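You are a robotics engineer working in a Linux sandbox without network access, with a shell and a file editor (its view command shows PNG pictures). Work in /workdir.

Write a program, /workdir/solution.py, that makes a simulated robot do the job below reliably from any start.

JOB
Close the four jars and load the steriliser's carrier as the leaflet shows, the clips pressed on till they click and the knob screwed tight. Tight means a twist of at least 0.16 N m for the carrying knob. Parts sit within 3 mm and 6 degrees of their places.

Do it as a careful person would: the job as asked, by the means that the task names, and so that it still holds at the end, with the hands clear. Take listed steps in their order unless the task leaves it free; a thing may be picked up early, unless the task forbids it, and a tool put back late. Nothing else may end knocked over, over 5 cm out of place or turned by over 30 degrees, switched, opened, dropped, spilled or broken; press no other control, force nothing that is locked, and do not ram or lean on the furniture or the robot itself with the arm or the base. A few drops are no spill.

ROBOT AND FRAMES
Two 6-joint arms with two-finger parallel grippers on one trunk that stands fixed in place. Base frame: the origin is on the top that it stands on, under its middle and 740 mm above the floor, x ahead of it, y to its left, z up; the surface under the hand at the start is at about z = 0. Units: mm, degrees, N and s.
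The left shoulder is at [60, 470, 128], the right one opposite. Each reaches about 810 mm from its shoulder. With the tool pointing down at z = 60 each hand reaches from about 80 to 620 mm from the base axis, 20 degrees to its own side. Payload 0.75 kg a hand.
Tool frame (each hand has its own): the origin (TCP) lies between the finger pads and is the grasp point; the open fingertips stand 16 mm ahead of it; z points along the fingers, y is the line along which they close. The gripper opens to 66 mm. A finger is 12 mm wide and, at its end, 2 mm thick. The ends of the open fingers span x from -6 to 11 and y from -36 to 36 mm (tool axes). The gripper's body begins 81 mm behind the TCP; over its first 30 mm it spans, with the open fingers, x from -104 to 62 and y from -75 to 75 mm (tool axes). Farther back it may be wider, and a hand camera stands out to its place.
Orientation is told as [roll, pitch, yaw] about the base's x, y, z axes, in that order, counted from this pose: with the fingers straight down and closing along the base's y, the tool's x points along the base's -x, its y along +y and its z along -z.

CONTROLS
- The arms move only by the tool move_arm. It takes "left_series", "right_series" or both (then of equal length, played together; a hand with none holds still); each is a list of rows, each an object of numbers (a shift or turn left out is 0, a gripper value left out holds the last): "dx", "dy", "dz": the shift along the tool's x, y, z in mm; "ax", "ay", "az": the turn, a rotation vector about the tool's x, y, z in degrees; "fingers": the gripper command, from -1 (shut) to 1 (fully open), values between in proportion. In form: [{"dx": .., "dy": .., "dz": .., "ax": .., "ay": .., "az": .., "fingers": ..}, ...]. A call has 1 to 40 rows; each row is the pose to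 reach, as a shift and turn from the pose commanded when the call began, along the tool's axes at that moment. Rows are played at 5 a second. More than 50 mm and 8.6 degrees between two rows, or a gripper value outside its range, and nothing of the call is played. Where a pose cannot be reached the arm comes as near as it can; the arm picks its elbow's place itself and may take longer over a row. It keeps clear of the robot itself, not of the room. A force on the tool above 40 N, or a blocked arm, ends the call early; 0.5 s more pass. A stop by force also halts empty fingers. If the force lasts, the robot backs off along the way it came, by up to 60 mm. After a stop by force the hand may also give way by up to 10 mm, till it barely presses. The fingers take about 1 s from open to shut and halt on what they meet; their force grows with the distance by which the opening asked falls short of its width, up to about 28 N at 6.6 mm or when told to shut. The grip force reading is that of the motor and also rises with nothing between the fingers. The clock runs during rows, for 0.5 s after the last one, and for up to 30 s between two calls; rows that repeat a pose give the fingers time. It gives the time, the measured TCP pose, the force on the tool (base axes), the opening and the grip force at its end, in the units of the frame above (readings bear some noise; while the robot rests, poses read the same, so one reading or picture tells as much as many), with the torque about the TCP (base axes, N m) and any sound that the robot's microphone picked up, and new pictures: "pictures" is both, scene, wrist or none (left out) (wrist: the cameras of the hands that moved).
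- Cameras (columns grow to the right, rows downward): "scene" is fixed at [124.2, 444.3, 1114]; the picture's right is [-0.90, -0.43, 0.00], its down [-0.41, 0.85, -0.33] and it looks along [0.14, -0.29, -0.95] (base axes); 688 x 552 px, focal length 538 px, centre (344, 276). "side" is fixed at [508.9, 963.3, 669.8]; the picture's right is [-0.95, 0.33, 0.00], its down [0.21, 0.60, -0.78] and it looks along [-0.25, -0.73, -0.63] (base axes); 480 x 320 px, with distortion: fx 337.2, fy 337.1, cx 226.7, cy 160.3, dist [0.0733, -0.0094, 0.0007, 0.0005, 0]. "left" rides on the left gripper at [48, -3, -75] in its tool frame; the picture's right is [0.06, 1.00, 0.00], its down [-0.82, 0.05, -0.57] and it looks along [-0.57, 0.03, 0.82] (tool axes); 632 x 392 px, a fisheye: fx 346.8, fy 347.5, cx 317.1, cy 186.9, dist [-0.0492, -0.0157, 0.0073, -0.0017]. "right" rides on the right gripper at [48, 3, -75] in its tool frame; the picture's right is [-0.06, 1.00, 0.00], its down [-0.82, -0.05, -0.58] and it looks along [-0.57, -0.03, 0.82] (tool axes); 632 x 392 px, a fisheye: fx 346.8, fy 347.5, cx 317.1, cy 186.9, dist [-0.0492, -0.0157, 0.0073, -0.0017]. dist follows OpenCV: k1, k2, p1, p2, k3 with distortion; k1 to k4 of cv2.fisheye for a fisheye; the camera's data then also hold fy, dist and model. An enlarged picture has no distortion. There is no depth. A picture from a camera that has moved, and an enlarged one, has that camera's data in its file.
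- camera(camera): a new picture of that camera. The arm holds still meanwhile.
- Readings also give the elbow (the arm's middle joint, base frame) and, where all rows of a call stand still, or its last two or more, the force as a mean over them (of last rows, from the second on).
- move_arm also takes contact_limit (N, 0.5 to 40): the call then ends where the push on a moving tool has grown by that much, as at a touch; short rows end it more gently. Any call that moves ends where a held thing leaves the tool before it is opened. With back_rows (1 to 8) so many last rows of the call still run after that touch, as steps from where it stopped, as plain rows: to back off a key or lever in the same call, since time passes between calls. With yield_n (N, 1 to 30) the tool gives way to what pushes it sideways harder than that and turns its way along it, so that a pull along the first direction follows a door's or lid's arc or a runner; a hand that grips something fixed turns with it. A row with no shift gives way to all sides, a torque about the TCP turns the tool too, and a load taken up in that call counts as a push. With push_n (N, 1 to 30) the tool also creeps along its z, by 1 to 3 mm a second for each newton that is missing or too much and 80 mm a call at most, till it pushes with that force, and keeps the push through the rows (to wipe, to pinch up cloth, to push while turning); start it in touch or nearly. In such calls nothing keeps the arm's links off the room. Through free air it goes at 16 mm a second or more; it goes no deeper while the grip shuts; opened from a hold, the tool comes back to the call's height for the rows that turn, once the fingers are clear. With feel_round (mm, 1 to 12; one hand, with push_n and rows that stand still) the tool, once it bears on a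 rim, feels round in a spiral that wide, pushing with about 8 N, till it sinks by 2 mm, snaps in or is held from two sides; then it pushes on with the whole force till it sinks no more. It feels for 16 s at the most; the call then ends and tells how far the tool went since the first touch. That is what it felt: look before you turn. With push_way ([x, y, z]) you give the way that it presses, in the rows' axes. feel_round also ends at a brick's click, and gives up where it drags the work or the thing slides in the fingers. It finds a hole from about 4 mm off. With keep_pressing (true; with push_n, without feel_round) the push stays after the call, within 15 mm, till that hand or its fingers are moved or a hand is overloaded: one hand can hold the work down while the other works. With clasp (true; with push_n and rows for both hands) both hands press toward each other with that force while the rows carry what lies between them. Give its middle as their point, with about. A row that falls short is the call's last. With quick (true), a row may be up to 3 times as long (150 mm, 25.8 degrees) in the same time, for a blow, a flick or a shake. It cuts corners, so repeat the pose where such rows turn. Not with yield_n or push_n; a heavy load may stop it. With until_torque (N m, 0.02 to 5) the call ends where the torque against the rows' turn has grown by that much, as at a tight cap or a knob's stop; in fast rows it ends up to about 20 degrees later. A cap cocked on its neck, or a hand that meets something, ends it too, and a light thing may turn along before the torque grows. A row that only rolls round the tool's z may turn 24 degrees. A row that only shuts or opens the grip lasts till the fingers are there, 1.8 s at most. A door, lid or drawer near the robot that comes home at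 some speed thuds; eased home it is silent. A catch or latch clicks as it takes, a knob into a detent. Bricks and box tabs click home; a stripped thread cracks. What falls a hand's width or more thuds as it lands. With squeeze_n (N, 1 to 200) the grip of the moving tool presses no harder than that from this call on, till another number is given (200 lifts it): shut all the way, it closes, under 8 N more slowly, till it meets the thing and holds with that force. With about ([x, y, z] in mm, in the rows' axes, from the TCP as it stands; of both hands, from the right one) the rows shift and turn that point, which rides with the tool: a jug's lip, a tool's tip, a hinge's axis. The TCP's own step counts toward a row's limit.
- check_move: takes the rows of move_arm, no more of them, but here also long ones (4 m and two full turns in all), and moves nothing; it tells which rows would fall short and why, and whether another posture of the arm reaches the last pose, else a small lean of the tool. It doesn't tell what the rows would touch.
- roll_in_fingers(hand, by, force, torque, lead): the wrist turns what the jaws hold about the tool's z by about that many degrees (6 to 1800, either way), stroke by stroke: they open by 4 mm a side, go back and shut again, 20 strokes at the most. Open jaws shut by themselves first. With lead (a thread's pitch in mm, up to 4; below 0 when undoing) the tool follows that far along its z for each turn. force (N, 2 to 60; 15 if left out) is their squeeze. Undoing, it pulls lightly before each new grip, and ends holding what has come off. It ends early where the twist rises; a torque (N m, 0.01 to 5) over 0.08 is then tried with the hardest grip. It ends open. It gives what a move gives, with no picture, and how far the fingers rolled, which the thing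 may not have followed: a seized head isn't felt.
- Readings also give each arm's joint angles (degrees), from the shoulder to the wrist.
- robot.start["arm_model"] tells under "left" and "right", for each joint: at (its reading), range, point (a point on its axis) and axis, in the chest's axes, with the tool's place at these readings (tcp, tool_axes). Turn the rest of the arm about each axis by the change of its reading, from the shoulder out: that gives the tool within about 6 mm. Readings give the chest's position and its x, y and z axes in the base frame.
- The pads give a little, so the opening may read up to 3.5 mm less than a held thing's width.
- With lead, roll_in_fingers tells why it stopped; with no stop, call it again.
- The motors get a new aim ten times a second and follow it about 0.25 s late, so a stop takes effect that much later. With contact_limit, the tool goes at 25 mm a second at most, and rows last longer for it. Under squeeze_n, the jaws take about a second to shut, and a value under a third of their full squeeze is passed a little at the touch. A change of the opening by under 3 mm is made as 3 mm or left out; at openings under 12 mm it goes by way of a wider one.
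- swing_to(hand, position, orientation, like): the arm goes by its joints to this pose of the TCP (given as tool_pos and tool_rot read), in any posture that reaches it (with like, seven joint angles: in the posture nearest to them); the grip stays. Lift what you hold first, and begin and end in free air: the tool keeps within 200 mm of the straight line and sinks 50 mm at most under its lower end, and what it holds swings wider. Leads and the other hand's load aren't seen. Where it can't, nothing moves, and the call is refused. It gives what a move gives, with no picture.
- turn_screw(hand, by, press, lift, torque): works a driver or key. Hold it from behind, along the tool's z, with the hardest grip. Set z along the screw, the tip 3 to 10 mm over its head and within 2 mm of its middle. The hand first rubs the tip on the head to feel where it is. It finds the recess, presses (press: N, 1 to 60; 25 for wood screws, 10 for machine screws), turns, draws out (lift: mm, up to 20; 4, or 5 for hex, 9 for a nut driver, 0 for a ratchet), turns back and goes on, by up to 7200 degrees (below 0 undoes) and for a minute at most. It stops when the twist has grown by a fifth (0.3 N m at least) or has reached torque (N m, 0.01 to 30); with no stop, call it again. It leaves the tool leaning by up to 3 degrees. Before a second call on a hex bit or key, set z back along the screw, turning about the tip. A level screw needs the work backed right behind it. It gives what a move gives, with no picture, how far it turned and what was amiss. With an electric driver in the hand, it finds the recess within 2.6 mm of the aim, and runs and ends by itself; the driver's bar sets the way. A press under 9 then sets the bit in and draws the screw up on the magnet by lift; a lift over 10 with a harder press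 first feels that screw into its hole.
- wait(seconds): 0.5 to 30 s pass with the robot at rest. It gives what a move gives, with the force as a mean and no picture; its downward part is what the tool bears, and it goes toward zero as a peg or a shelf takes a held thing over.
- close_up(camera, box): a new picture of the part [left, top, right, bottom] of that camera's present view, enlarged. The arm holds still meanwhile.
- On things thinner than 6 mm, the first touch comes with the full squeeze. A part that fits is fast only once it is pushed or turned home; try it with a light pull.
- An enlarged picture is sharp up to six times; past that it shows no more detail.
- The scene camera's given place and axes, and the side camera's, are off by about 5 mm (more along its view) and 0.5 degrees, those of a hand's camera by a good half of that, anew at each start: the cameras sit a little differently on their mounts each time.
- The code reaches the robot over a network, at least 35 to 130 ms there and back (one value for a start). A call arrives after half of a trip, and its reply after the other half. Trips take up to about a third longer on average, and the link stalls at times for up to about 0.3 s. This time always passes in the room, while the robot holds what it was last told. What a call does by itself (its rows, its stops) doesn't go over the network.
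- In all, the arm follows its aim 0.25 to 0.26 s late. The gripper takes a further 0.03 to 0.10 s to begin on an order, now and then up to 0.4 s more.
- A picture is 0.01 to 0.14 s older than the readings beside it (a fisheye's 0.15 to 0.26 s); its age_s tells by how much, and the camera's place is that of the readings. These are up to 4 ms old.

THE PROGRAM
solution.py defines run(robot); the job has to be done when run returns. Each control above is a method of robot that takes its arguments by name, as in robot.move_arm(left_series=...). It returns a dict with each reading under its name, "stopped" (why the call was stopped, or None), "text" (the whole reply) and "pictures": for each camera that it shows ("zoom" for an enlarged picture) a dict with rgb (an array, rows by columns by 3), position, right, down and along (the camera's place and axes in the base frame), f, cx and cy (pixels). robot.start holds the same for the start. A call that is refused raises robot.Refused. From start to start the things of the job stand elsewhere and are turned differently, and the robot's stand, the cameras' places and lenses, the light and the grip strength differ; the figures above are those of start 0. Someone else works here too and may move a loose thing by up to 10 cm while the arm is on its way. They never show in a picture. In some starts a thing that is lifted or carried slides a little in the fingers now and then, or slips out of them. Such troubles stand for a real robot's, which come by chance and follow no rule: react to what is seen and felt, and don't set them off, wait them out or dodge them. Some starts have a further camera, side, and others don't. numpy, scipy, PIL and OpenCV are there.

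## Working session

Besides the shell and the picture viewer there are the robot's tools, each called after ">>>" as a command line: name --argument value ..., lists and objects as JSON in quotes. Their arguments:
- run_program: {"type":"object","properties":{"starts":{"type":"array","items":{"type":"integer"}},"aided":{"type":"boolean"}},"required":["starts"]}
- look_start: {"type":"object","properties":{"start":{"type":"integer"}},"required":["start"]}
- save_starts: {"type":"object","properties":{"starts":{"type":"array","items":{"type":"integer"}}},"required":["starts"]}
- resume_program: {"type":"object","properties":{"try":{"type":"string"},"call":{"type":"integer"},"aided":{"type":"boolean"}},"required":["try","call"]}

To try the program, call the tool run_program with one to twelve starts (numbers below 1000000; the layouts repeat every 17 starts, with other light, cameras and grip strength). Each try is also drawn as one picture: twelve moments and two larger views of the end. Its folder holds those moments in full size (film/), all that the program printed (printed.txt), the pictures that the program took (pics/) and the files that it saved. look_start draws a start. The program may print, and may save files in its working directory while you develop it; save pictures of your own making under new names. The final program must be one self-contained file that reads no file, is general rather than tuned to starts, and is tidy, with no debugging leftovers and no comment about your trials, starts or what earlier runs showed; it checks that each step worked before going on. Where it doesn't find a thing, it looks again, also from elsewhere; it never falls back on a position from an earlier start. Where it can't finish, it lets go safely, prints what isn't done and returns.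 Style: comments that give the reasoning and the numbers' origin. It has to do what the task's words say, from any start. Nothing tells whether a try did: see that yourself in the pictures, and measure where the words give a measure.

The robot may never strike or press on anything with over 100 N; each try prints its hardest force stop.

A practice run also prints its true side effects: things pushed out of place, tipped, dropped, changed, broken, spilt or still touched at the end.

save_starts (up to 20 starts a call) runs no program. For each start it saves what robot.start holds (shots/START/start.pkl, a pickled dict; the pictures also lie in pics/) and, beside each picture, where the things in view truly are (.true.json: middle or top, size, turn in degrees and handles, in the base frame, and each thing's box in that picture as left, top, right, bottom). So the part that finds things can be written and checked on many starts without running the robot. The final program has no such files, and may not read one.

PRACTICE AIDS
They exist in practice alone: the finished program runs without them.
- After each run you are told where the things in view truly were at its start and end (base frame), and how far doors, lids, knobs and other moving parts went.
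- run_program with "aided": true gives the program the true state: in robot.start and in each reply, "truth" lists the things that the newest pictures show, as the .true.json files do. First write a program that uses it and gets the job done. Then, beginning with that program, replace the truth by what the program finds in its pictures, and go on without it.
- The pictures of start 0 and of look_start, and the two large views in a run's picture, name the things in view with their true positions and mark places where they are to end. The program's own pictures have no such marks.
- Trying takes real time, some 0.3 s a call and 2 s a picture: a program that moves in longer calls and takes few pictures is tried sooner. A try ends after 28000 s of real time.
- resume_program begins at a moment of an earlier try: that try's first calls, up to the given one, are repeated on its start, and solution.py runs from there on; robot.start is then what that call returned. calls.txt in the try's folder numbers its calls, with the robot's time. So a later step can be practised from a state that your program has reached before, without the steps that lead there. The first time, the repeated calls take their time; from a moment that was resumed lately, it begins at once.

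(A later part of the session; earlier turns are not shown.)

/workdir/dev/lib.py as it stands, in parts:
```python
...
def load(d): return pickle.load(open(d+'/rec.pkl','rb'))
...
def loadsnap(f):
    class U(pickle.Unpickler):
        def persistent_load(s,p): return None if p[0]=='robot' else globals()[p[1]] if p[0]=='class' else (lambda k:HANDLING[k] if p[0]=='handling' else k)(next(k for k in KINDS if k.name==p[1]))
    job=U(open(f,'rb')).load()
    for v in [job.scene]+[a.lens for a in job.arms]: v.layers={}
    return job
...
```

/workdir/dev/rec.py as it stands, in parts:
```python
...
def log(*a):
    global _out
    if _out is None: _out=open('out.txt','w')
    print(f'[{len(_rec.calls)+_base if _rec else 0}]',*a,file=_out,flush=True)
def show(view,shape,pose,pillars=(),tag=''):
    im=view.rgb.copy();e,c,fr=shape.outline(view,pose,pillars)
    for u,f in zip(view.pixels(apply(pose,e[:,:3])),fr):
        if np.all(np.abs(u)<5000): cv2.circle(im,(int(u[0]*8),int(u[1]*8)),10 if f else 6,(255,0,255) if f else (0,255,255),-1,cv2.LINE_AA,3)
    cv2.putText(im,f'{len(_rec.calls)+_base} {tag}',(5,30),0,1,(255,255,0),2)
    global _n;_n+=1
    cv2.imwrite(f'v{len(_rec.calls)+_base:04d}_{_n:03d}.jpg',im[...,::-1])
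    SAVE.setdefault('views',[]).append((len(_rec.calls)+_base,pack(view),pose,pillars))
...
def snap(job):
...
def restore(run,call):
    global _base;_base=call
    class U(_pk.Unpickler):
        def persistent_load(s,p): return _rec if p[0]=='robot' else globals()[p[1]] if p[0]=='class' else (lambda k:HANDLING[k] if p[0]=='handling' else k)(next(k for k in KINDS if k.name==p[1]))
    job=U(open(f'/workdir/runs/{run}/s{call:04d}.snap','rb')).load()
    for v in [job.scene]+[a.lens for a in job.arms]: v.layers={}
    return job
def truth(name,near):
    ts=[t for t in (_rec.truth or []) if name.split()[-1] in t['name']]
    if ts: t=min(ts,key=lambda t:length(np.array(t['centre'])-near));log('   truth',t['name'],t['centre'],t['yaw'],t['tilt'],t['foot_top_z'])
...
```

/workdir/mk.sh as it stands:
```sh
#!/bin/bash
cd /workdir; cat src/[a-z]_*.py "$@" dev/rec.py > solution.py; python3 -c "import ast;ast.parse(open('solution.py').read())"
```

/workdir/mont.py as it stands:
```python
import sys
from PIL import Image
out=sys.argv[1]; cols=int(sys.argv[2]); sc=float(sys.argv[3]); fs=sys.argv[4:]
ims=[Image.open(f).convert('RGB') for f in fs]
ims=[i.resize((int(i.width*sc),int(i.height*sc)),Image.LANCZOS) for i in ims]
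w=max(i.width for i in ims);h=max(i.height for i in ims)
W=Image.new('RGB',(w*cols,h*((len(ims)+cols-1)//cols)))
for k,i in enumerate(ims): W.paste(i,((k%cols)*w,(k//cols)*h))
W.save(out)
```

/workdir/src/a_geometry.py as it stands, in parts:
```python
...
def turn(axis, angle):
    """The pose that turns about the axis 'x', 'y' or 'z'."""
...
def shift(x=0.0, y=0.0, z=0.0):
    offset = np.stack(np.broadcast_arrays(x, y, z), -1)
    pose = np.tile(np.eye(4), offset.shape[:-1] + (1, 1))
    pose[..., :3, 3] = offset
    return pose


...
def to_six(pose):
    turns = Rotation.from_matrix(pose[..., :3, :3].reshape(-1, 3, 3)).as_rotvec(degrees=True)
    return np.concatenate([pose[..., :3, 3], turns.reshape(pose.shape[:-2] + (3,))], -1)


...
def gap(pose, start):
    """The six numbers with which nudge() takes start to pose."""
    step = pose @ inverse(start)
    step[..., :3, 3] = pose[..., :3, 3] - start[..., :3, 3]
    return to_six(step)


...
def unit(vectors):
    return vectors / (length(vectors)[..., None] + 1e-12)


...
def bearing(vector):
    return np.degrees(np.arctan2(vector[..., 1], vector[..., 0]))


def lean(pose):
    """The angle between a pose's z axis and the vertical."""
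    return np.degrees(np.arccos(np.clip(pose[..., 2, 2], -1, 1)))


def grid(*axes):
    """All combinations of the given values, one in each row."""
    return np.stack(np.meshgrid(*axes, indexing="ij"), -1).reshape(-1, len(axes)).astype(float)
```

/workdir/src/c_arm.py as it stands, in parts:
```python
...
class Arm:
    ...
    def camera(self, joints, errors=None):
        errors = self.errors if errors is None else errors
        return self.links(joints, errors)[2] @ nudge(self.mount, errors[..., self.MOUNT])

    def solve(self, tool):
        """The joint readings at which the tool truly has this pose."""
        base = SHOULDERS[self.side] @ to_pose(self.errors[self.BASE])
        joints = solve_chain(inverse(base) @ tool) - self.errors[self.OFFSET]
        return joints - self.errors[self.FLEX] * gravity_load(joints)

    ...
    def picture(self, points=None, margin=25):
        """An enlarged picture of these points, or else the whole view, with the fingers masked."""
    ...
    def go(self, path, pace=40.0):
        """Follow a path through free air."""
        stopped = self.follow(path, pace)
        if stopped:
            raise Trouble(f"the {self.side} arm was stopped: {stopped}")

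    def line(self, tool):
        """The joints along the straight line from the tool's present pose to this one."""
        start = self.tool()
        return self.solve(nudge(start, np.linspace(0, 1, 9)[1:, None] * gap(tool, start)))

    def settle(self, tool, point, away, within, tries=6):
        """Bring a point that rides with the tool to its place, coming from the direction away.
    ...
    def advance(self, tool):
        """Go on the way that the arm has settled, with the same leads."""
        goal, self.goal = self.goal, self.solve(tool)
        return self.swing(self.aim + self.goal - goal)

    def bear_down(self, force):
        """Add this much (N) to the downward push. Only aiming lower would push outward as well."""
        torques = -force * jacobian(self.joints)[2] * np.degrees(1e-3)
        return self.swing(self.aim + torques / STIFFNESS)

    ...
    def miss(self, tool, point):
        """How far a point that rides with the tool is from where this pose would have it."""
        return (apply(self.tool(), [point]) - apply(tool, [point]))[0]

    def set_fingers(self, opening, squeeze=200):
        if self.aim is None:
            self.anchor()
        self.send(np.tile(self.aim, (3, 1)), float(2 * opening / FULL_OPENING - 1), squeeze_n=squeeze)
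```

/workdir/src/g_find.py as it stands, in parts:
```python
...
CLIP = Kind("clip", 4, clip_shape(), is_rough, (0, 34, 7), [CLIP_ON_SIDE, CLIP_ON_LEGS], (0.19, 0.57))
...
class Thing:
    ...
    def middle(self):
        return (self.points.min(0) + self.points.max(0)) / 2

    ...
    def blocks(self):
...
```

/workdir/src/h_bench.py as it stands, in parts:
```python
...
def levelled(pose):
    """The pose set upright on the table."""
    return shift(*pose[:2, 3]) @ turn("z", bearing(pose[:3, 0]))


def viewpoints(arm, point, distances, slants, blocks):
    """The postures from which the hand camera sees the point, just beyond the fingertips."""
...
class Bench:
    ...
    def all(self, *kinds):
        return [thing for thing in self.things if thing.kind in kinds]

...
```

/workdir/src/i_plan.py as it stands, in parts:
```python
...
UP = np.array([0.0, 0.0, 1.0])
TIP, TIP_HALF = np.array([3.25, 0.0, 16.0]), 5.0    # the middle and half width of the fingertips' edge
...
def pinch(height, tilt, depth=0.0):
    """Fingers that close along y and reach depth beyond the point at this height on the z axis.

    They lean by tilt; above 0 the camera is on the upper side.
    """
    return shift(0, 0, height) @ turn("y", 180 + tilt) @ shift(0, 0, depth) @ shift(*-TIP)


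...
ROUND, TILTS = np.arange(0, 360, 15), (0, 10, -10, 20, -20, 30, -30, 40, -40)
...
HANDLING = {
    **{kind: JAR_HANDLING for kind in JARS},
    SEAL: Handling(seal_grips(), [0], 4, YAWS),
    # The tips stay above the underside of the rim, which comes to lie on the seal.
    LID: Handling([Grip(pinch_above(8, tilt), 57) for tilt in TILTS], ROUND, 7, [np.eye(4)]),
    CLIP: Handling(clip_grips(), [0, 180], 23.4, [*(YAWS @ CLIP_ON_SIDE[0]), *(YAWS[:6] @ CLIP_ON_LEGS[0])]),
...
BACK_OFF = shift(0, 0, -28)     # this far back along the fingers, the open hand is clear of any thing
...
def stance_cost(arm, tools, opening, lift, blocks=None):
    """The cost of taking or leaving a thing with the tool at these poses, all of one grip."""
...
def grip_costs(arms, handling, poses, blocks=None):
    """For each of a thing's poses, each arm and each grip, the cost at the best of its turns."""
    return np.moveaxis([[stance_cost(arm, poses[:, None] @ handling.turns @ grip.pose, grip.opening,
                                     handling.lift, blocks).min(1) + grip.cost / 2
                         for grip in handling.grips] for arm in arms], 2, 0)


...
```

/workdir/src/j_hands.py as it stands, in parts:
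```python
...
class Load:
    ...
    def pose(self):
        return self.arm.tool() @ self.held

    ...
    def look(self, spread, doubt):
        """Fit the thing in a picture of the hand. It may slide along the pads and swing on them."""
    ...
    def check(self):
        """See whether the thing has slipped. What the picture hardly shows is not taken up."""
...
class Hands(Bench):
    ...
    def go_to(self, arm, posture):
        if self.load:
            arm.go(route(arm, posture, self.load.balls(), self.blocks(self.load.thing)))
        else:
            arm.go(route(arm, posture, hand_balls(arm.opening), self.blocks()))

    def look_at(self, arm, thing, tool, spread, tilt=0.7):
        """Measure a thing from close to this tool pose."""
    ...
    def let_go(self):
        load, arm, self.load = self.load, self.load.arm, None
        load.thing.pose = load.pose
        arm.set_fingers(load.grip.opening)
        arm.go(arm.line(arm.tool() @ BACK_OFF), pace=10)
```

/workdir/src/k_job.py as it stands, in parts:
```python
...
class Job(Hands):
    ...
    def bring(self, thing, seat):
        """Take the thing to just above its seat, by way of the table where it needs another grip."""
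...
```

```bash
cd /workdir; cat > dev/e15.py <<'EOF'
def side_look(b,arm,thing,tag,way,slants=(78,84)):
    P=thing.middle
    ps=viewpoints(arm,P,[150,170,200],slants,b.blocks())
    if not len(ps): ps=viewpoints(arm,P,[170,220],[55,62,70],b.blocks())
    cams=arm.camera(ps)[:,:3,3]
    k=np.argmax(np.abs(unit(cams-P)@way));b.go_to(arm,ps[k])
    v=arm.picture(thing.points,10);cv2.imwrite(f'side_{tag}.png',v.rgb[...,::-1]);show(v,thing.kind.shape,thing.pose,tag=tag)
def extra(r): return [l for l in r['text'].splitlines() if not l.startswith(('t:','left_','right_','chest','stops so'))]
def run(robot):
    b=restore('023_start19',340);arm=b.arms[1]
    for k,seat in enumerate((b.steps[1][1],b.steps[1][0])):
        t=seat.thing;jar=seat.below.thing
        down=bearing(t.pose[:3,2]);log('lean',lean(t.pose),down);way=turn('z',down+90)[:3,0]
        side_look(b,arm,t,f'{k}a',way)
        angles=grid(ROUND,TILTS);tools=np.array([jar.pose@turn('z',a)@pinch(74.5,tl,2) for a,tl in angles])
        cost=stance_cost(arm,tools,66,14,b.blocks(t,jar))+2*np.sin(np.radians(bearing(tools[:,:3,1])-down))**2
        tool=tools[np.argmin(cost)];a,tl=angles[np.argmin(cost)];log('tool',a,tl,bearing(tool[:3,1]),cost.min())
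        arm.set_fingers(66);b.go_to(arm,arm.solve(tool@BACK_OFF));arm.settle(tool,TIP,UP,(1.2,1.2,1.3))
        arm.set_fingers(0);log('shut',arm.opening);arm.picture();truth('seal',t.middle)
        arm.set_fingers(66);arm.go(arm.line(tool@BACK_OFF),pace=10)
        t.pose=b.look_at(arm,t,tool,4,2);log('SQUARED',gap(t.pose,seat.pose(b.carrier)));truth('seal',t.middle);truth('jar',jar.middle)
        side_look(b,arm,t,f'{k}b',way)
        tool=levelled(t.pose)@shift(0,0,89.5)@turn('z',a+bearing(jar.pose[:3,0])-bearing(t.pose[:3,0]))@pinch(4+TIP_HALF*abs(np.sin(np.radians(tl))),tl)
        arm.set_fingers(50)
        b.go_to(arm,arm.solve(shift(0,0,18)@tool));arm.settle(shift(0,0,7)@tool,TIP,UP,(.9,.9,2))
        for z in (4,2,0,-2):
            arm.advance(shift(0,0,z)@tool);arm.picture();log('press z',z,arm.miss(tool,TIP),arm.reply[arm.side+'_wrist_force']);truth('seal',t.middle)
        for f in (4,4,4,4,4):
            s=arm.bear_down(f);log('press',arm.miss(tool,TIP),arm.reply[arm.side+'_wrist_force'],s,extra(arm.reply));arm.picture();truth('seal',t.middle)
            if s: break
        arm.go(arm.line(shift(0,0,20)@tool),pace=10)
        t.pose=b.look_at(arm,t,tool,4,2);log('PRESSED',gap(t.pose,seat.pose(b.carrier)));truth('seal',t.middle);snap(b)
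        side_look(b,arm,t,f'{k}c',way)
EOF
./mk.sh dev/e15.py
```

```text
(no output)
```

>>> resume_program --try "023_start19" --call 340 --aided true

```text
start 19: the program ran to its end; ended at 619 s after 82 calls; force stops 0; side effects: none; picture: runs/025_start19/film.png
truly, at the start (base frame, mm): jar carrier middle [395.0, -51.0, 74.0], turned -89.0 degrees; cherry jar middle [403.0, 212.0, 41.0], turned -27.0 degrees; rubber seal middle [283.0, -239.0, 18.0], turned -180.0 degrees; glass lid middle [330.0, 116.0, 9.0], turned 75.0 degrees; bean jar middle [203.0, -9.0, 41.0], turned 116.0 degrees; rubber seal middle [284.0, -323.0, 18.0], turned -180.0 degrees; glass lid middle [172.0, 246.0, 9.0], turned -145.0 degrees; mirabelle jar middle [399.0, 389.0, 41.0], turned -34.0 degrees; rubber seal middle [285.0, -407.0, 18.0], turned -180.0 degrees; glass lid middle [527.0, 275.0, 9.0], turned -50.0 degrees; damson jar middle [267.0, 240.0, 41.0], turned 66.0 degrees; rubber seal middle [285.0, -491.0, 18.0], turned -180.0 degrees; glass lid middle [208.0, 424.0, 9.0], turned 13.0 degrees; preserving thermometer middle [509.0, -225.0, 98.0], turned -105.0 degrees; spring clip middle [581.0, -41.0, 7.0], turned -123.0 degrees; spring clip middle [387.0, -320.0, 7.0], turned 153.0 degrees
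truly, at the end (base frame, mm): jar carrier middle [395.0, -51.0, 74.0], turned -89.0 degrees; cherry jar middle [440.0, -4.0, 53.0], turned 11.0 degrees; rubber seal middle [446.0, -100.0, 92.0], turned -45.0 degrees; glass lid middle [330.0, 116.0, 9.0], turned 75.0 degrees; bean jar middle [442.0, -97.0, 53.0], turned 143.0 degrees; rubber seal middle [355.0, -95.0, 92.0], turned 46.0 degrees; glass lid middle [172.0, 246.0, 9.0], turned -145.0 degrees; mirabelle jar middle [348.0, -5.0, 53.0], turned -38.0 degrees; rubber seal middle [352.0, -8.0, 92.0], turned -44.0 degrees; glass lid middle [527.0, 275.0, 9.0], turned -50.0 degrees; damson jar middle [351.0, -99.0, 53.0], turned -103.0 degrees; rubber seal middle [443.0, 0.0, 92.0], turned 49.0 degrees; glass lid middle [208.0, 424.0, 9.0], turned 13.0 degrees; preserving thermometer middle [509.0, -225.0, 98.0], turned -105.0 degrees; spring clip middle [581.0, -41.0, 7.0], turned -123.0 degrees; spring clip middle [387.0, -320.0, 7.0], turned 153.0 degrees
```

```bash
cd /workdir/runs/025_start19; cat out.txt | cut -c1-220 | grep -v "settle"; python3 ../../mont.py /tmp/m.png 3 0.9 side_*.png
```

```text
[340] lean 3.0668795394189887 -69.31503956551525
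[342] tool 255.0 0.0 92.14842241414561 0.2421703327005045
[347] shut 55.9
[348]    truth rubber seal [447.0, -99.0, 93.0] -45.0 3 [89.0, 97.0]
[352] measure seal moved [-0.01  1.77  0.2  -0.27 -0.05 -0.19] score 0.98 seen 1.00
[352] SQUARED [-0.01  2.94  2.26  2.6   1.05 -1.02]
[352]    truth rubber seal [447.0, -99.0, 93.0] -45.0 3 [89.0, 97.0]
[352]    truth bean jar [443.0, -96.0, 53.0] 143.0 0 [12.0, 93.0]
[360] press z 4 [-0.07  0.09  5.67] [14.0, 14.0, 2.8]
[360]    truth rubber seal [447.0, -99.0, 93.0] -45.0 3 [89.0, 97.0]
[362] press z 2 [0.03 0.41 4.48] [13.2, 14.5, 2.3]
[362]    truth rubber seal [447.0, -99.0, 93.0] -45.0 3 [89.0, 97.0]
[364] press z 0 [0.06 0.61 3.36] [12.4, 12.3, 2.1]
[364]    truth rubber seal [447.0, -99.0, 93.0] -45.0 3 [89.0, 97.0]
[366] press z -2 [0.38 0.66 2.19] [13.2, 14.0, 4.6]
[366]    truth rubber seal [447.0, -99.0, 93.0] -45.0 2 [90.0, 96.0]
[367] press [0.18 0.43 2.11] [10.2, 11.1, 6.6] None []
[368]    truth rubber seal [447.0, -99.0, 93.0] -45.0 2 [89.0, 96.0]
[369] press [0.29 0.66 0.72] [8.7, 9.9, 7.9] None []
[370]    truth rubber seal [447.0, -99.0, 92.0] -45.0 1 [90.0, 95.0]
[371] press [0.07 0.46 0.64] [1.2, 2.2, 7.8] None []
[372]    truth rubber seal [447.0, -99.0, 92.0] -45.0 1 [90.0, 95.0]
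[373] press [-0.46 -0.13  0.35] [0.7, 1.7, 11.0] None []
[374]    truth rubber seal [446.0, -100.0, 92.0] -45.0 1 [90.0, 94.0]
[375] press [-0.79 -0.32  0.27] [-0.1, -0.3, 15.1] None []
[376]    truth rubber seal [446.0, -100.0, 92.0] -45.0 1 [90.0, 94.0]
[379] measure seal moved [-1.09 -0.86 -1.15 -2.12 -0.51  0.09] score 0.99 seen 1.00
[379] PRESSED [-1.1   2.08  1.11  0.48  0.52 -0.94]
[379]    truth rubber seal [446.0, -100.0, 92.0] -45.0 0 [90.0, 94.0]
[381] lean 1.5935418443645528 -78.82895048788454
[383] tool 120.0 -20.0 121.94117874274703 0.44052522315693876
[388] shut 55.9
[389]    truth rubber seal [445.0, 1.0, 93.0] 50.0 2 [90.0, 96.0]
[393] measure seal moved [-0.6  -0.17  0.06 -0.06 -0.1   0.25] score 0.98 seen 1.00
[393] SQUARED [0.63 0.7  1.6  1.51 0.17 3.12]
[393]    truth rubber seal [445.0, 1.0, 93.0] 50.0 2 [90.0, 96.0]
[393]    truth cherry jar [441.0, -3.0, 53.0] 12.0 0 [12.0, 93.0]
[401] press z 4 [-0.08 -0.41  2.42] [2.5, 2.9, 2.8]
[401]    truth rubber seal [445.0, 1.0, 93.0] 50.0 2 [90.0, 96.0]
[403] press z 2 [-0.11 -0.52  1.61] [-1.1, -1.6, 3.5]
[403]    truth rubber seal [445.0, 1.0, 93.0] 50.0 2 [90.0, 96.0]
[405] press z 0 [0.21 0.   1.32] [-1.1, -2.6, 4.2]
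[405]    truth rubber seal [445.0, 2.0, 93.0] 49.0 1 [90.0, 96.0]
[407] press z -2 [0.47 0.73 1.03] [2.0, 3.5, 8.9]
[407]    truth rubber seal [445.0, 2.0, 93.0] 48.0 1 [90.0, 95.0]
[408] press [0.73 0.94 0.92] [1.4, 2.4, 11.5] None []
[409]    truth rubber seal [445.0, 2.0, 93.0] 48.0 1 [90.0, 95.0]
[410] press [0.54 0.51 0.51] [3.1, 3.6, 18.4] None []
[411]    truth rubber seal [445.0, 2.0, 92.0] 48.0 1 [90.0, 95.0]
[412] press [0.44 0.61 0.51] [3.1, 3.9, 20.9] None []
[413]    truth rubber seal [445.0, 2.0, 92.0] 48.0 1 [90.0, 95.0]
[414] press [0.55 0.59 0.4 ] [-1.6, -0.8, 24.5] None []
[415]    truth rubber seal [445.0, 2.0, 92.0] 49.0 1 [90.0, 94.0]
[416] press [0.58 0.5  0.31] [5.6, 9.3, 34.4] None []
[417]    truth rubber seal [445.0, 2.0, 92.0] 49.0 0 [90.0, 94.0]
[420] measure seal moved [-1.2  -0.88 -0.77 -1.26  0.06 -0.71] score 0.96 seen 1.00
[420] PRESSED [-0.57 -0.19  0.83  0.25  0.26  2.4 ]
[420]    truth rubber seal [443.0, 0.0, 92.0] 49.0 0 [90.0, 94.0]
[422] real time 102 cpu 3
```

View /tmp/m.png

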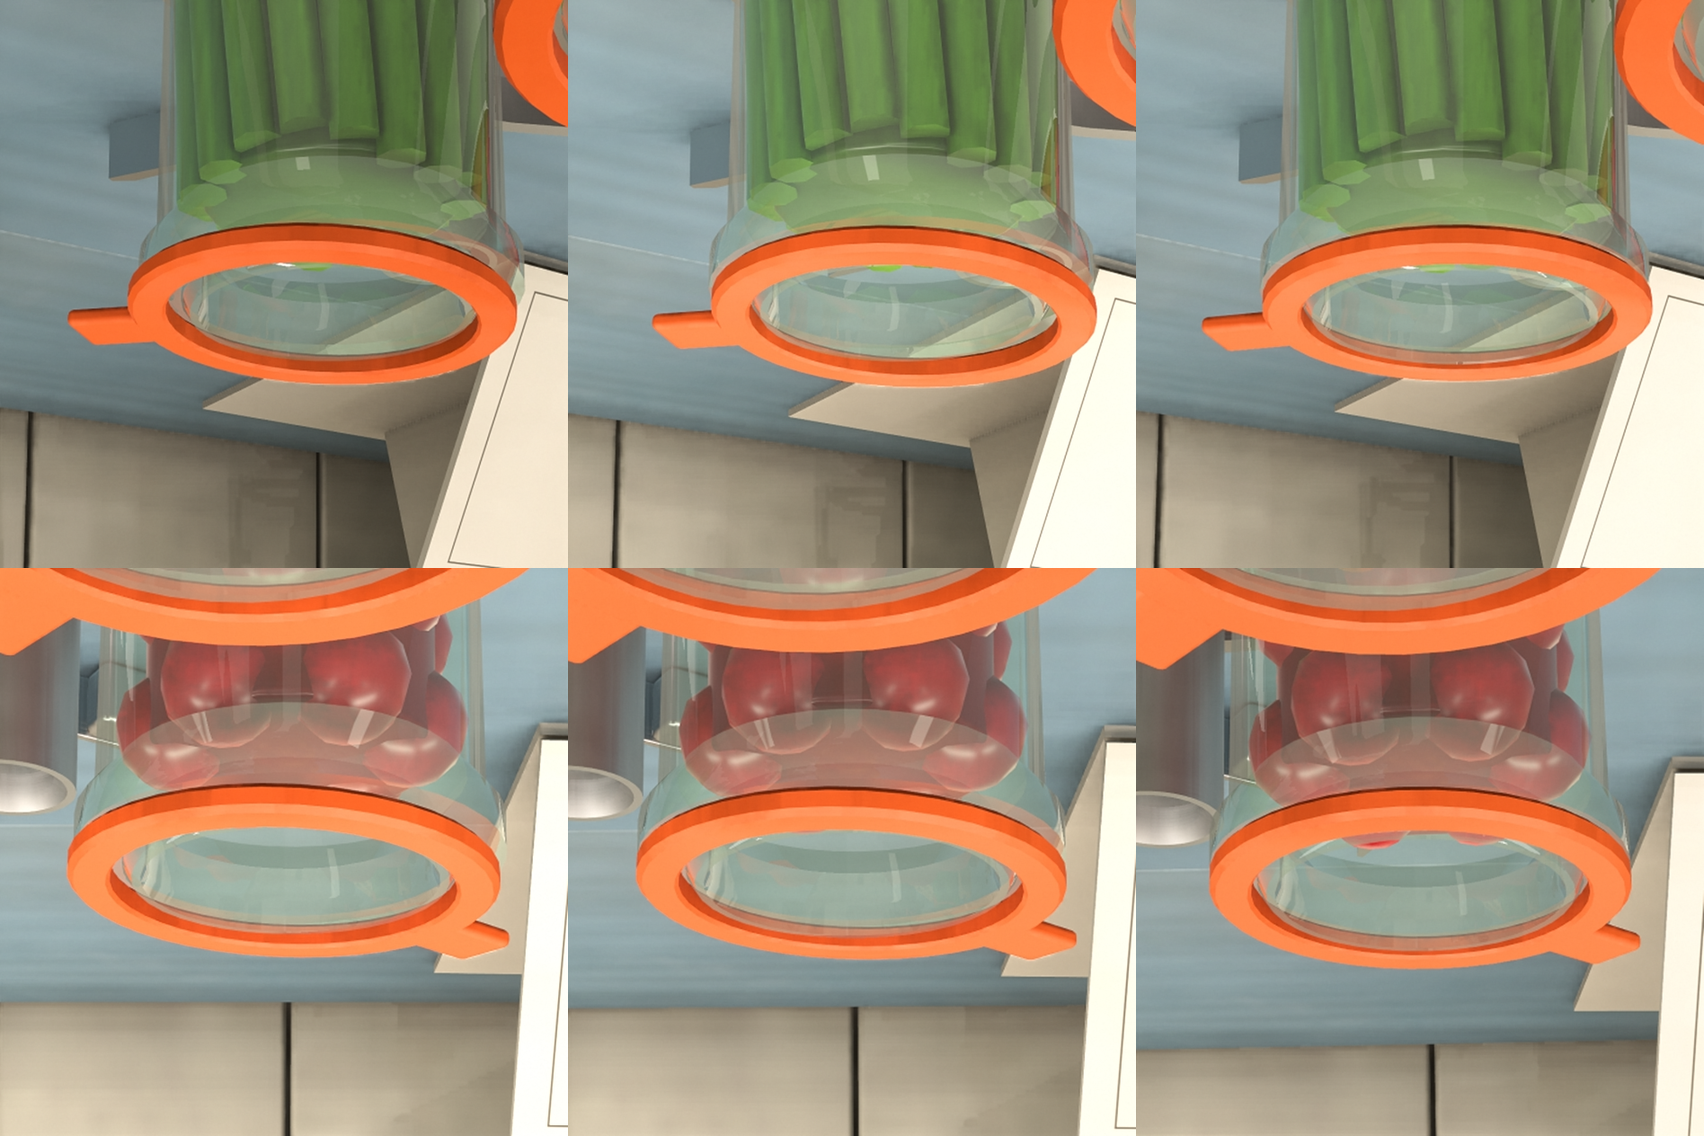

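```bash
cd /workdir
cat > dev/p2.py <<'EOF'
exec(open('/workdir/dev/lib.py').read())
b=loadsnap('/workdir/runs/023_start19/s0441.snap')
H=HANDLING[CLIP]
for t in b.things: print(t.kind.name,to_six(t.pose))
for t in b.all(CLIP):
    c=grip_costs(b.arms,H,t.pose[None],b.blocks(t))[0];c0=grip_costs(b.arms,H,t.pose[None])[0]
    print(t.middle.round(),bearing(t.pose[:3,0]).round(),bearing(t.pose[:3,2]).round());print(c);print(c0)
for s in b.steps[3]:
    print(s.pose(b.carrier)[:3,3]);print(grip_costs(b.arms,H,s.pose(b.carrier)[None],b.blocks(*s.stack))[0][:,:15])
EOF
python3 dev/p2.py
```

```text
carrier [400.94 -57.3    0.     0.     0.   -88.35]
leaflet [605.54 259.76   0.    -0.05   0.29  -3.03]
stand [ 514.58 -231.38    0.      0.05   -0.06   75.01]
seal [447.98 -10.26  90.54   1.6   -0.39  49.51]
seal [ 357.35 -105.04   89.74   -0.08    0.54   46.47]
seal [354.82 -11.8   92.96   0.21   0.56 -43.46]
seal [ 449.11 -103.12   91.06    2.31    2.14  -44.17]
rack [ 295.87 -371.84    0.      0.17   -0.01    0.64]
cherry jar [446.46 -10.01  11.63  -0.24  -0.9  -88.06]
bean jar [ 449.4  -104.66   11.9    -1.3     1.84  107.13]
mirabelle jar [353.96 -11.32  12.62   0.11  -0.06 -13.86]
damson jar [ 356.66 -105.62   12.5    -0.28    0.36  151.34]
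lid [ 356.98 -106.17   86.69    0.1    -0.08  151.27]
lid [447.8   -9.89  87.35   1.16   0.97 -72.92]
lid [354.9  -12.7   86.7    0.06   0.1  -59.56]
lid [ 449.28 -101.49   87.62    0.8    -1.22   76.09]
knob [ 439.22 -532.5     0.     -0.08   -0.04   -0.91]
thermometer [ 515.25 -231.36    6.      0.04   -0.07   -0.14]
clip [ 395.63 -322.64    7.     26.96  112.31  112.11]
clip [582.4  -43.73   7.    50.38 -92.81 -92.77]
clip [ 184.82 -166.62    7.     64.03   77.12   77.08]
clip [ 666.68 -158.67    7.     75.87  -58.05  -57.95]
[ 390. -333.    7.] 153.0 63.0
[[ inf  inf  inf  inf  inf  inf  inf  inf  inf  inf  inf  inf  inf  inf  inf  inf  inf  inf  inf  inf  inf  inf  inf  inf  inf  inf  inf  inf  inf  inf  inf  inf  inf  inf  inf  inf  inf]
 [ inf  inf  inf  inf  inf  inf 0.49 0.62  inf  inf  inf  inf  inf  inf  inf 0.07 0.14 0.11 0.32 0.26  inf 0.5  0.05 0.08 0.13 0.22 0.32 0.41 0.6  0.48  inf 0.47 0.77 0.69  inf 0.66 1.09]]
[[ inf  inf  inf  inf  inf  inf  inf  inf  inf  inf  inf  inf  inf  inf  inf  inf  inf  inf  inf  inf  inf  inf  inf  inf  inf  inf  inf  inf  inf  inf  inf  inf  inf  inf  inf  inf  inf]
 [ inf  inf  inf  inf 0.67 0.52 0.43 0.28  inf  inf  inf  inf  inf 1.74 1.7  0.05 0.12 0.09 0.28 0.22 0.46 0.44 0.03 0.06 0.11 0.18 0.28 0.35 0.53 0.44 0.7  0.43 0.71 0.5  0.76 0.49 0.78]]
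[592. -50.   7.] -123.0 147.0
[[ inf  inf  inf  inf  inf  inf  inf  inf  inf  inf  inf  inf  inf  inf  inf  inf  inf  inf  inf  inf  inf  inf  inf  inf  inf  inf  inf  inf  inf  inf  inf  inf  inf  inf  inf  inf  inf]
 [ inf  inf  inf  inf  inf  inf  inf  inf  inf  inf  inf  inf  inf  inf  inf  inf  inf  inf  inf  inf  inf  inf  inf  inf  inf  inf 0.61  inf  inf  inf  inf  inf  inf  inf  inf  inf  inf]]
[[2.43 2.43 1.76 1.71 0.7  0.73  inf  inf 2.34  inf  inf  inf 2.33  inf  inf  inf  inf  inf  inf  inf  inf  inf  inf  inf  inf  inf  inf  inf  inf  inf  inf  inf  inf  inf  inf  inf  inf]
 [ inf  inf  inf  inf  inf  inf  inf  inf  inf  inf  inf  inf  inf 2.1  2.09  inf  inf  inf 0.34  inf 0.51  inf  inf  inf  inf  inf 0.29  inf 0.58  inf  inf  inf  inf  inf  inf  inf  inf]]
[ 176. -169.    7.] 101.0 11.0
[[ inf  inf  inf  inf  inf  inf  inf  inf  inf  inf  inf  inf  inf  inf  inf  inf  inf  inf  inf  inf  inf  inf  inf  inf 0.46  inf 0.28  inf  inf  inf  inf  inf  inf  inf  inf  inf  inf]
 [ inf  inf  inf  inf  inf  inf 0.36  inf  inf  inf  inf  inf  inf  inf  inf 0.05 0.08 0.16 0.22 0.44 0.41 0.71 0.11 0.19 0.23 0.45 0.47 0.65 0.78 0.45 0.71 0.45 0.72 0.43 0.69 0.43 0.7 ]]
[[ inf  inf  inf  inf  inf  inf  inf  inf  inf  inf  inf  inf  inf  inf 2.11  inf  inf  inf  inf  inf  inf  inf  inf  inf 0.43  inf 0.24  inf  inf  inf  inf  inf  inf  inf  inf  inf  inf]
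 [ inf  inf 1.17 1.13 0.55 0.5  0.32 0.28  inf 1.78 1.77 1.65 1.64 1.64 1.64 0.03 0.05 0.14 0.18 0.4  0.35 0.65 0.09 0.16 0.2  0.41 0.44 0.58 0.72 0.41 0.64 0.42 0.67 0.39 0.62 0.4  0.65]]
[ 676. -155.    7.] -75.0 -165.0
[[inf inf inf inf inf inf inf inf inf inf inf inf inf inf inf inf inf inf inf inf inf inf inf inf inf inf inf inf inf inf inf inf inf inf inf inf inf]
 [inf inf inf inf inf inf inf inf inf inf inf inf inf inf inf inf inf inf inf inf inf inf inf inf inf inf inf inf inf inf inf inf inf inf inf inf inf]]
[[ inf  inf  inf  inf  inf  inf  inf  inf  inf  inf  inf  inf  inf  inf  inf  inf  inf  inf  inf  inf  inf  inf  inf  inf  inf  inf  inf  inf  inf  inf  inf  inf  inf  inf  inf  inf  inf]
 [2.44 2.44 1.61 1.57 0.75 0.8  0.38 0.44 2.32 2.1  2.1  2.08 2.09 2.08 2.1   inf  inf  inf  inf  inf  inf  inf  inf  inf  inf  inf  inf  inf  inf  inf  inf  inf  inf  inf  inf  inf  inf]]
[447.8   -9.89 103.1 ]
[[ inf  inf  inf  inf  inf  inf  inf  inf  inf  inf  inf 0.24 0.22 0.43 0.47]
 [ inf  inf 0.55  inf  inf  inf  inf  inf  inf  inf  inf 0.39 0.36 0.68 0.73]]
[ 449.28 -101.49  103.1 ]
[[ inf  inf  inf  inf  inf  inf  inf  inf  inf  inf  inf  inf  inf 0.79 0.8 ]
 [0.16 0.16 0.36 0.29  inf  inf  inf  inf 0.06 0.09 0.07 0.23 0.22 0.42 0.47]]
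[354.9 -12.7 103.1]
[[0.44 0.44 0.23 0.21 0.56 0.56 0.89 0.9  0.27 0.11 0.07 0.25 0.22 0.46 0.52]
 [0.22 0.22 0.23 0.22 0.57 0.57 0.9  0.91 0.12 0.15 0.09 0.48 0.44  inf  inf]]
[ 356.98 -106.17  103.1 ]
[[ inf  inf  inf  inf  inf  inf 1.01 1.06  inf  inf  inf 0.49 0.44  inf  inf]
 [0.13 0.13 0.23 0.22 0.58 0.59 0.92 0.94 0.02 0.1  0.08 0.25 0.23 0.44 0.5 ]]
```

View /workdir/runs/005_start4/z_clip.png

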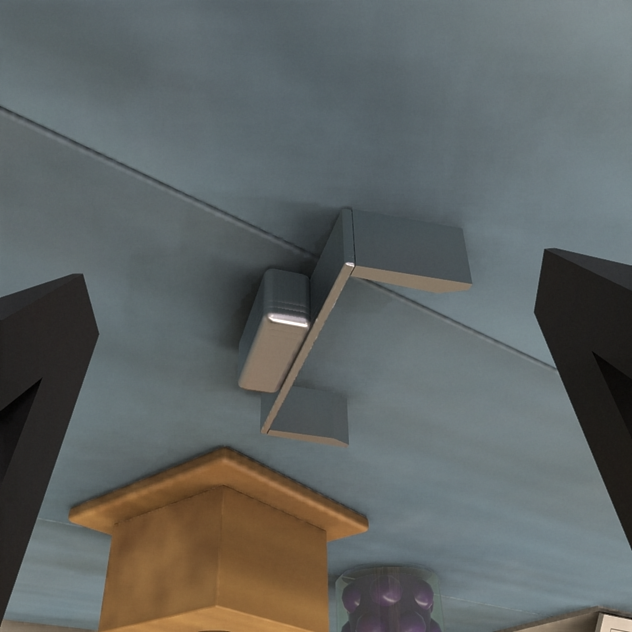

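```bash
cd /workdir; cat > dev/e16.py <<'EOF'
def extra(r): return [l for l in r['text'].splitlines() if not l.startswith(('t:','left_','right_','chest','stops so'))]
def run(robot):
    b=restore('023_start19',441)
    clips=b.all(CLIP)
    for thing,seat,hold in ((clips[0],b.steps[3][3],True),(clips[2],b.steps[3][2],False),(clips[1],b.steps[3][1],True)):
        tool=b.bring(thing,seat);arm=b.load.arm;foot=b.load.held[:3,3];b.cur=(tool,seat);snap(b)
        arm.settle(shift(0,0,27)@tool,foot,UP,(.8,.8,2));b.load.check()
        for z in (20,14,10,6,3,0,-2):
            s=arm.advance(shift(0,0,z)@tool);log('  down',z,arm.miss(tool,foot),arm.reply[arm.side+'_wrist_force'],s,extra(arm.reply))
        b.load.look(4,[3,1,3,1.5,4,2]);truth('clip',seat.pose(b.carrier)[:3,3])
        if not hold:
            b.let_go();thing.pose=b.look_at(arm,thing,tool,4,3);log('LET GO',gap(thing.pose,seat.pose(b.carrier)));truth('clip',thing.middle)
            tools=((thing.pose@turn('z',ROUND))[:,None]@np.array([pinch(10.4+TIP_HALF*abs(np.sin(np.radians(tl))),tl) for tl in TILTS])).reshape(-1,4,4)
            tool=tools[np.argmin(stance_cost(arm,tools,0,14,b.blocks(thing,*seat.stack)))];foot=TIP
            arm.set_fingers(0);b.go_to(arm,arm.solve(shift(0,0,14)@tool));arm.settle(shift(0,0,3)@tool,TIP,UP,(.9,.9,2));arm.advance(shift(0,0,-2)@tool)
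        for f in range(8):
            s=arm.bear_down(4);log('press',arm.miss(tool,foot),arm.reply[arm.side+'_wrist_force'],s,extra(arm.reply))
            if s or 'click' in arm.reply['text']: break
        if hold:
            b.load.look(4,[3,1,3,1.5,4,2]);arm.go(arm.line(arm.tool()),pace=10);b.let_go()
        else: arm.go(arm.line(shift(0,0,20)@tool),pace=10);arm.set_fingers(40)
        thing.pose=seat.pose(b.carrier)
        p=b.look_at(arm,thing,tool,6,3);thing.pose=thing.pose if p is None else p;seat.thing=thing
        log('PLACED',gap(thing.pose,seat.pose(b.carrier)));truth('clip',thing.middle);truth('lid',thing.middle);truth('seal',thing.middle);snap(b)
EOF
./mk.sh dev/e16.py
```

```text
(no output)
```

>>> resume_program --try "023_start19" --call 441 --aided true

```text
start 19: the program ran to its end; ended at 933 s after 184 calls; force stops 1, the hardest at 43 N; side effects: none; picture: runs/026_start19/film.png
truly, at the start (base frame, mm): jar carrier middle [395.0, -51.0, 74.0], turned -89.0 degrees; cherry jar middle [403.0, 212.0, 41.0], turned -27.0 degrees; rubber seal middle [283.0, -239.0, 18.0], turned -180.0 degrees; glass lid middle [330.0, 116.0, 9.0], turned 75.0 degrees; bean jar middle [203.0, -9.0, 41.0], turned 116.0 degrees; rubber seal middle [284.0, -323.0, 18.0], turned -180.0 degrees; glass lid middle [172.0, 246.0, 9.0], turned -145.0 degrees; mirabelle jar middle [399.0, 389.0, 41.0], turned -34.0 degrees; rubber seal middle [285.0, -407.0, 18.0], turned -180.0 degrees; glass lid middle [527.0, 275.0, 9.0], turned -50.0 degrees; damson jar middle [267.0, 240.0, 41.0], turned 66.0 degrees; rubber seal middle [285.0, -491.0, 18.0], turned -180.0 degrees; glass lid middle [208.0, 424.0, 9.0], turned 13.0 degrees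; preserving thermometer middle [509.0, -225.0, 98.0], turned -105.0 degrees; spring clip middle [581.0, -41.0, 7.0], turned -123.0 degrees; spring clip middle [387.0, -320.0, 7.0], turned 153.0 degrees
truly, at the end (base frame, mm): jar carrier middle [395.0, -51.0, 74.0], turned -89.0 degrees; cherry jar middle [441.0, -4.0, 53.0], turned 12.0 degrees; rubber seal middle [447.0, -100.0, 92.0], turned -44.0 degrees; glass lid middle [443.0, -95.0, 95.0], turned 81.0 degrees; bean jar middle [443.0, -95.0, 53.0], turned 144.0 degrees; rubber seal middle [353.0, -95.0, 92.0], turned 48.0 degrees; glass lid middle [442.0, -4.0, 96.0], turned 98.0 degrees; mirabelle jar middle [347.0, -6.0, 53.0], turned -38.0 degrees; rubber seal middle [351.0, -8.0, 92.0], turned -44.0 degrees; glass lid middle [346.0, -6.0, 95.0], turned -129.0 degrees; damson jar middle [348.0, -99.0, 53.0], turned -102.0 degrees; rubber seal middle [445.0, 0.0, 93.0], turned 49.0 degrees; glass lid middle [348.0, -100.0, 95.0], turned 176.0 degrees; preserving thermometer middle [509.0, -225.0, 98.0], turned -105.0 degrees; spring clip middle [443.0, -95.0, 99.0], turned -89.0 degrees; spring clip middle [348.0, -99.0, 99.0], turned 91.0 degrees
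```

```bash
cd /workdir/runs/026_start19; cat out.txt | cut -c1-260 | grep -v "settle"; python3 ../../mont.py /tmp/m.png 6 0.5 $(ls v*.jpg | head -24)
```

```text
[441] plan [('right', 6, 60, [357.0, -106.0])] 2.87 2
[449] measure clip moved [ 0.31  0.11  0.02 -0.25  0.24 -0.42] score 0.71 seen 1.00
[453] gripped 26.9 31.2 off [-0.48  0.63 -1.07  0.08  0.07  0.12]
[454] in hand clip [ 0.2   0.   -0.43 -0.   -0.09  0.03] score 0.80 seen 0.23 change 0.04
[459] measure seal moved [-0.63 -0.62 -0.64  0.28 -0.31  0.59] score 0.77 seen 1.00
[460] in hand clip [-1.8   0.01  4.06  0.01 -1.05 -0.08] score 0.69 seen 0.25 change 0.54
[468] in hand clip [-0.58 -0.09  0.96  0.01 -0.39 -0.02] score 0.67 seen 0.25 change 0.09
[469]   down 20 [-0.54 -0.14 18.76] [-0.4, 1.3, 4.2] None []
[470]   down 14 [-0.06 -0.56 13.02] [0.3, 1.5, 3.1] None []
[471]   down 10 [-0.03 -0.76  9.25] [0.6, 2.2, 2.6] None []
[472]   down 6 [ 0.21 -0.4   4.67] [-0.6, 1.5, 3.6] None []
[473]   down 3 [-0.06 -0.72  2.11] [0.0, 2.2, 3.7] None []
[474]   down 0 [ 0.25 -0.77  0.37] [-0.9, 1.2, 5.1] None []
[475]   down -2 [ 1.18 -0.09  0.34] [-0.7, 1.4, 7.1] None []
[476] in hand clip [ 1.27  0.01 -3.57  0.02 -3.29 -0.07] score 0.71 seen 0.24 change 0.38
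[476]    truth spring clip [349.0, -100.0, 101.0] 91.0 2 [83.0, 118.0]
[477] press [ 1.38  0.1  -0.5 ] [-0.6, 2.1, 9.7] None []
[478] press [ 1.28 -0.03 -0.99] [-0.3, 1.2, 13.2] None []
[479] press [ 1.15  0.16 -1.81] [2.5, 3.4, 15.7] None ['heard: snap']
[480] press [ 1.25  0.16 -1.81] [0.6, 4.5, 19.8] None []
[481] press [ 1.44  0.18 -1.85] [-0.1, 5.8, 25.8] None []
[482] press [ 1.35  0.09 -1.94] [1.1, 4.5, 28.4] None []
[483] press [ 1.35  0.08 -1.95] [1.3, 3.3, 32.9] None []
[484] press [ 1.24 -0.04 -2.05] [1.6, 4.7, 35.2] None []
[485] in hand clip [-0.07 -0.02  0.19 -0.02 -1.86  0.12] score 0.73 seen 0.25 change 0.24
[490] measure clip moved [-2.75  0.06  0.48  0.44  0.25  0.03] score 0.77 seen 1.00
[490] PLACED [-2.75  0.06  0.48  0.44  0.25  0.03]
[490]    truth spring clip [349.0, -99.0, 99.0] 91.0 0 [82.0, 116.0]
[490]    truth glass lid [348.0, -100.0, 95.0] 176.0 0 [87.0, 104.0]
[490]    truth rubber seal [353.0, -95.0, 92.0] 48.0 0 [90.0, 94.0]
[490] plan [('right', 6, 60, [355.0, -13.0])] 2.71 2
[493] measure clip moved [ 0.68 -0.15  0.56 -0.12  0.37 -0.03] score 0.72 seen 1.00
[497] gripped 26.7 31.2 off [-0.15 -0.67 -0.54 -0.03  0.21  0.01]
[498] in hand clip [-0.09  0.01 -0.2   0.   -0.19 -0.07] score 0.73 seen 0.23 change 0.17
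[501] measure seal moved [-0.31  0.36 -3.53 -0.14 -0.   -0.  ] score 0.67 seen 1.00
[502] in hand clip [-1.92  0.    4.37  0.02 -1.17 -0.03] score 0.71 seen 0.23 change 0.60
[506] in hand clip [-0.44 -0.   -1.28 -0.01 -4.61  0.02] score 0.76 seen 0.23 change 0.70
[507]   down 20 [-0.12 -1.07 19.16] [0.0, 2.1, 3.7] None []
[508]   down 14 [ 0.16 -1.47 14.31] [0.2, 2.5, 3.4] None []
[509]   down 10 [-0.11 -1.25 10.43] [-0.5, 2.3, 4.5] None []
[510]   down 6 [-0.11  0.07  6.68] [0.9, 2.0, 2.5] None []
[511]   down 3 [ 0.02 -0.4   3.55] [1.0, 2.6, 4.4] None []
[512]   down 0 [ 0.46 -0.09  3.53] [0.5, 0.7, 6.9] None []
[513]   down -2 [0.71 0.13 2.97] [-1.2, 2.0, 7.5] None []
[514] in hand clip [ 1.82 -0.   -2.7   0.03  0.93 -0.01] score 0.76 seen 0.23 change 0.37
[514]    truth spring clip [349.0, -99.0, 99.0] 91.0 0 [82.0, 116.0]
[518] measure clip moved [-1.6  -1.31  2.66  0.29 -4.    0.16] score 0.74 seen 1.00
[518] LET GO [  -2.54   -0.84    2.32   -0.37    0.85 -179.81]
[518]    truth spring clip [349.0, -99.0, 99.0] 91.0 0 [82.0, 116.0]
[529] press [1.09 1.49 1.08] [4.5, 8.1, 14.6] None []
[530] press [0.59 1.09 0.28] [5.0, 8.8, 18.8] None ['heard: snap']
[531] press [0.59 0.99 0.18] [2.3, 4.0, 20.5] None []
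[532] press [0.59 0.99 0.18] [3.9, 6.5, 25.8] None []
[533] press [0.47 0.91 0.19] [-2.6, -3.4, 25.7] None []
[534] press [0.35 0.68 0.09] [-4.0, -6.1, 29.0] None []
[535] press [0.35 0.59 0.09] [-0.8, -1.7, 33.9] None []
[536] press [-2.36  2.62  0.6 ] [0.3, 1.1, 0.8] stopped (right hand): the force on the tool passed its limit at 43 N (the readings are from after the stop); the commanded pose is now the measured one ['stopped (right hand): the force on the tool passed its lim
[541] measure clip moved [-2.25  0.7  -0.14 -1.06  0.99  0.15] score 0.65 seen 1.00
[541] PLACED [-2.25  0.7  -0.14 -1.06  0.99  0.15]
[541]    truth spring clip [349.0, -99.0, 99.0] 91.0 0 [82.0, 116.0]
[541]    truth glass lid [346.0, -6.0, 95.0] -129.0 0 [87.0, 104.0]
[541]    truth rubber seal [351.0, -8.0, 92.0] -44.0 0 [90.0, 94.0]
[541] plan [('right', 26, 30, [225.0, 117.0]), ('left', 4, 45, [190.0, 40.0]), ('right', 8, 0, [449.0, -101.0])] 5.25 38
[544] measure clip moved [ 0.6  -0.38 -0.19 -0.02 -0.09  0.17] score 0.74 seen 0.91
[550] gripped 10.9 30.9 off [ 0.13  0.3   0.13  0.05 -0.1  -0.31]
[551] in hand clip [-0.14 -0.91 -0.31  0.4   0.23  0.44] score 0.82 seen 0.54 change 0.73
[554] in hand clip [ 0.12  0.13 -0.38 -0.16 -0.03 -0.08] score 0.83 seen 0.54 change 0.09
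[558]   down -1.5 [0.03 0.37 0.42] [1.2, 1.5, 5.9] None []
[560] plan [('left', 4, 45, [190.0, 40.0]), ('right', 8, 0, [449.0, -101.0])] 3.36 4
[567] measure clip moved [-0.29 -0.21 -0.6   0.27  0.01 -0.13] score 0.67 seen 1.00
[571] gripped 26.9 30.8 off [ 0.1  -0.6  -0.57 -0.28  0.01 -0.15]
[572] in hand clip [-0.68  0.07  0.7   0.01  0.14 -0.33] score 0.71 seen 0.24 change 0.32
[575] in hand clip [-0.69 -0.    0.7   0.02  0.73 -0.01] score 0.74 seen 0.24 change 0.40
[581]   down -1.5 [ 0.01  0.54 -2.22] [1.7, 0.3, 4.4] None []
[583] plan [('right', 8, 0, [449.0, -101.0])] 1.12 2
[590] measure clip moved [-0.1   2.15  0.92 -0.46 -0.15 -0.28] score 0.78 seen 1.00
[594] gripped 13.2 31.1 off [ 0.54 -0.24 -1.94  0.35 -0.05 -0.13]
[595] in hand clip [ 0.72  0.21  0.01 -0.3  -0.2   0.34] score 0.76 seen 0.63 change 0.46
[598] measure seal moved [ 0.15  0.64 -1.68 -0.1  -0.11  0.75] score 0.73 seen 0.68
[599] in hand clip [ 0.08  0.14 -0.98  0.26  0.83 -0.12] score 0.79 seen 0.63 change 0.22
[603] in hand clip [ 0.52  0.26 -1.97  0.11 -1.09 -0.39] score 0.84 seen 0.62 change 0.41
[604]   down 20 [ 0.78 -0.35 19.98] [16.4, 15.6, 2.7] None []
[605]   down 14 [ 0.77 -0.44 13.28] [16.1, 16.2, 3.1] None []
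[606]   down 10 [ 0.88 -0.54  9.58] [14.6, 15.9, 3.4] None []
[607]   down 6 [ 0.38 -0.6   5.89] [15.8, 15.9, 2.2] None []
[608]   down 3 [ 0.5  -0.71  5.08] [9.4, 8.5, 0.0] None []
[609]   down 0 [ 0.46 -0.65  3.47] [14.1, 14.8, 3.8] None []
[610]   down -2 [ 0.43 -0.69  3.46] [13.2, 14.3, 6.8] None []
[611] in hand clip [-0.18 -0.08  1.19  0.03  1.27  0.17] score 0.81 seen 0.62 change 0.37
[611]    truth spring clip [444.0, -95.0, 100.0] -89.0 1 [83.0, 118.0]
[612] press [-0.01 -1.11  3.57] [-1.9, -1.1, 1.2] None []
[613] press [-0.03 -0.98  3.68] [0.6, -0.4, 4.8] None []
[614] press [-0.13 -0.88  3.28] [1.6, 1.9, 11.0] None []
[615] press [-0.12 -0.95  3.28] [5.5, 6.2, 17.4] None []
[616] press [-0.25 -0.97  3.19] [4.1, 4.6, 20.4] None []
[617] press [-0.25 -1.07  3.19] [-6.9, -7.6, 17.9] None []
[618] press [-0.57 -0.87  2.2 ] [3.2, 2.9, 28.5] None ['heard: snap']
[619] press [-0.24 -0.75  2.09] [9.3, 9.0, 33.5] None []
[620] in hand clip [-0.19 -0.07  1.01 -0.04  1.53  0.22] score 0.82 seen 0.62 change 0.31
[625] measure clip moved [-0.67 -0.49  1.21 -0.47 -0.18 -0.21] score 0.82 seen 1.00
[625] PLACED [-0.67 -0.49  1.21 -0.47 -0.18 -0.21]
[625]    truth spring clip [443.0, -95.0, 99.0] -89.0 0 [82.0, 116.0]
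[625]    truth glass lid [443.0, -95.0, 95.0] 81.0 0 [87.0, 104.0]
[625]    truth rubber seal [447.0, -100.0, 92.0] -44.0 0 [90.0, 94.0]
[625] real time 481 cpu 30
```

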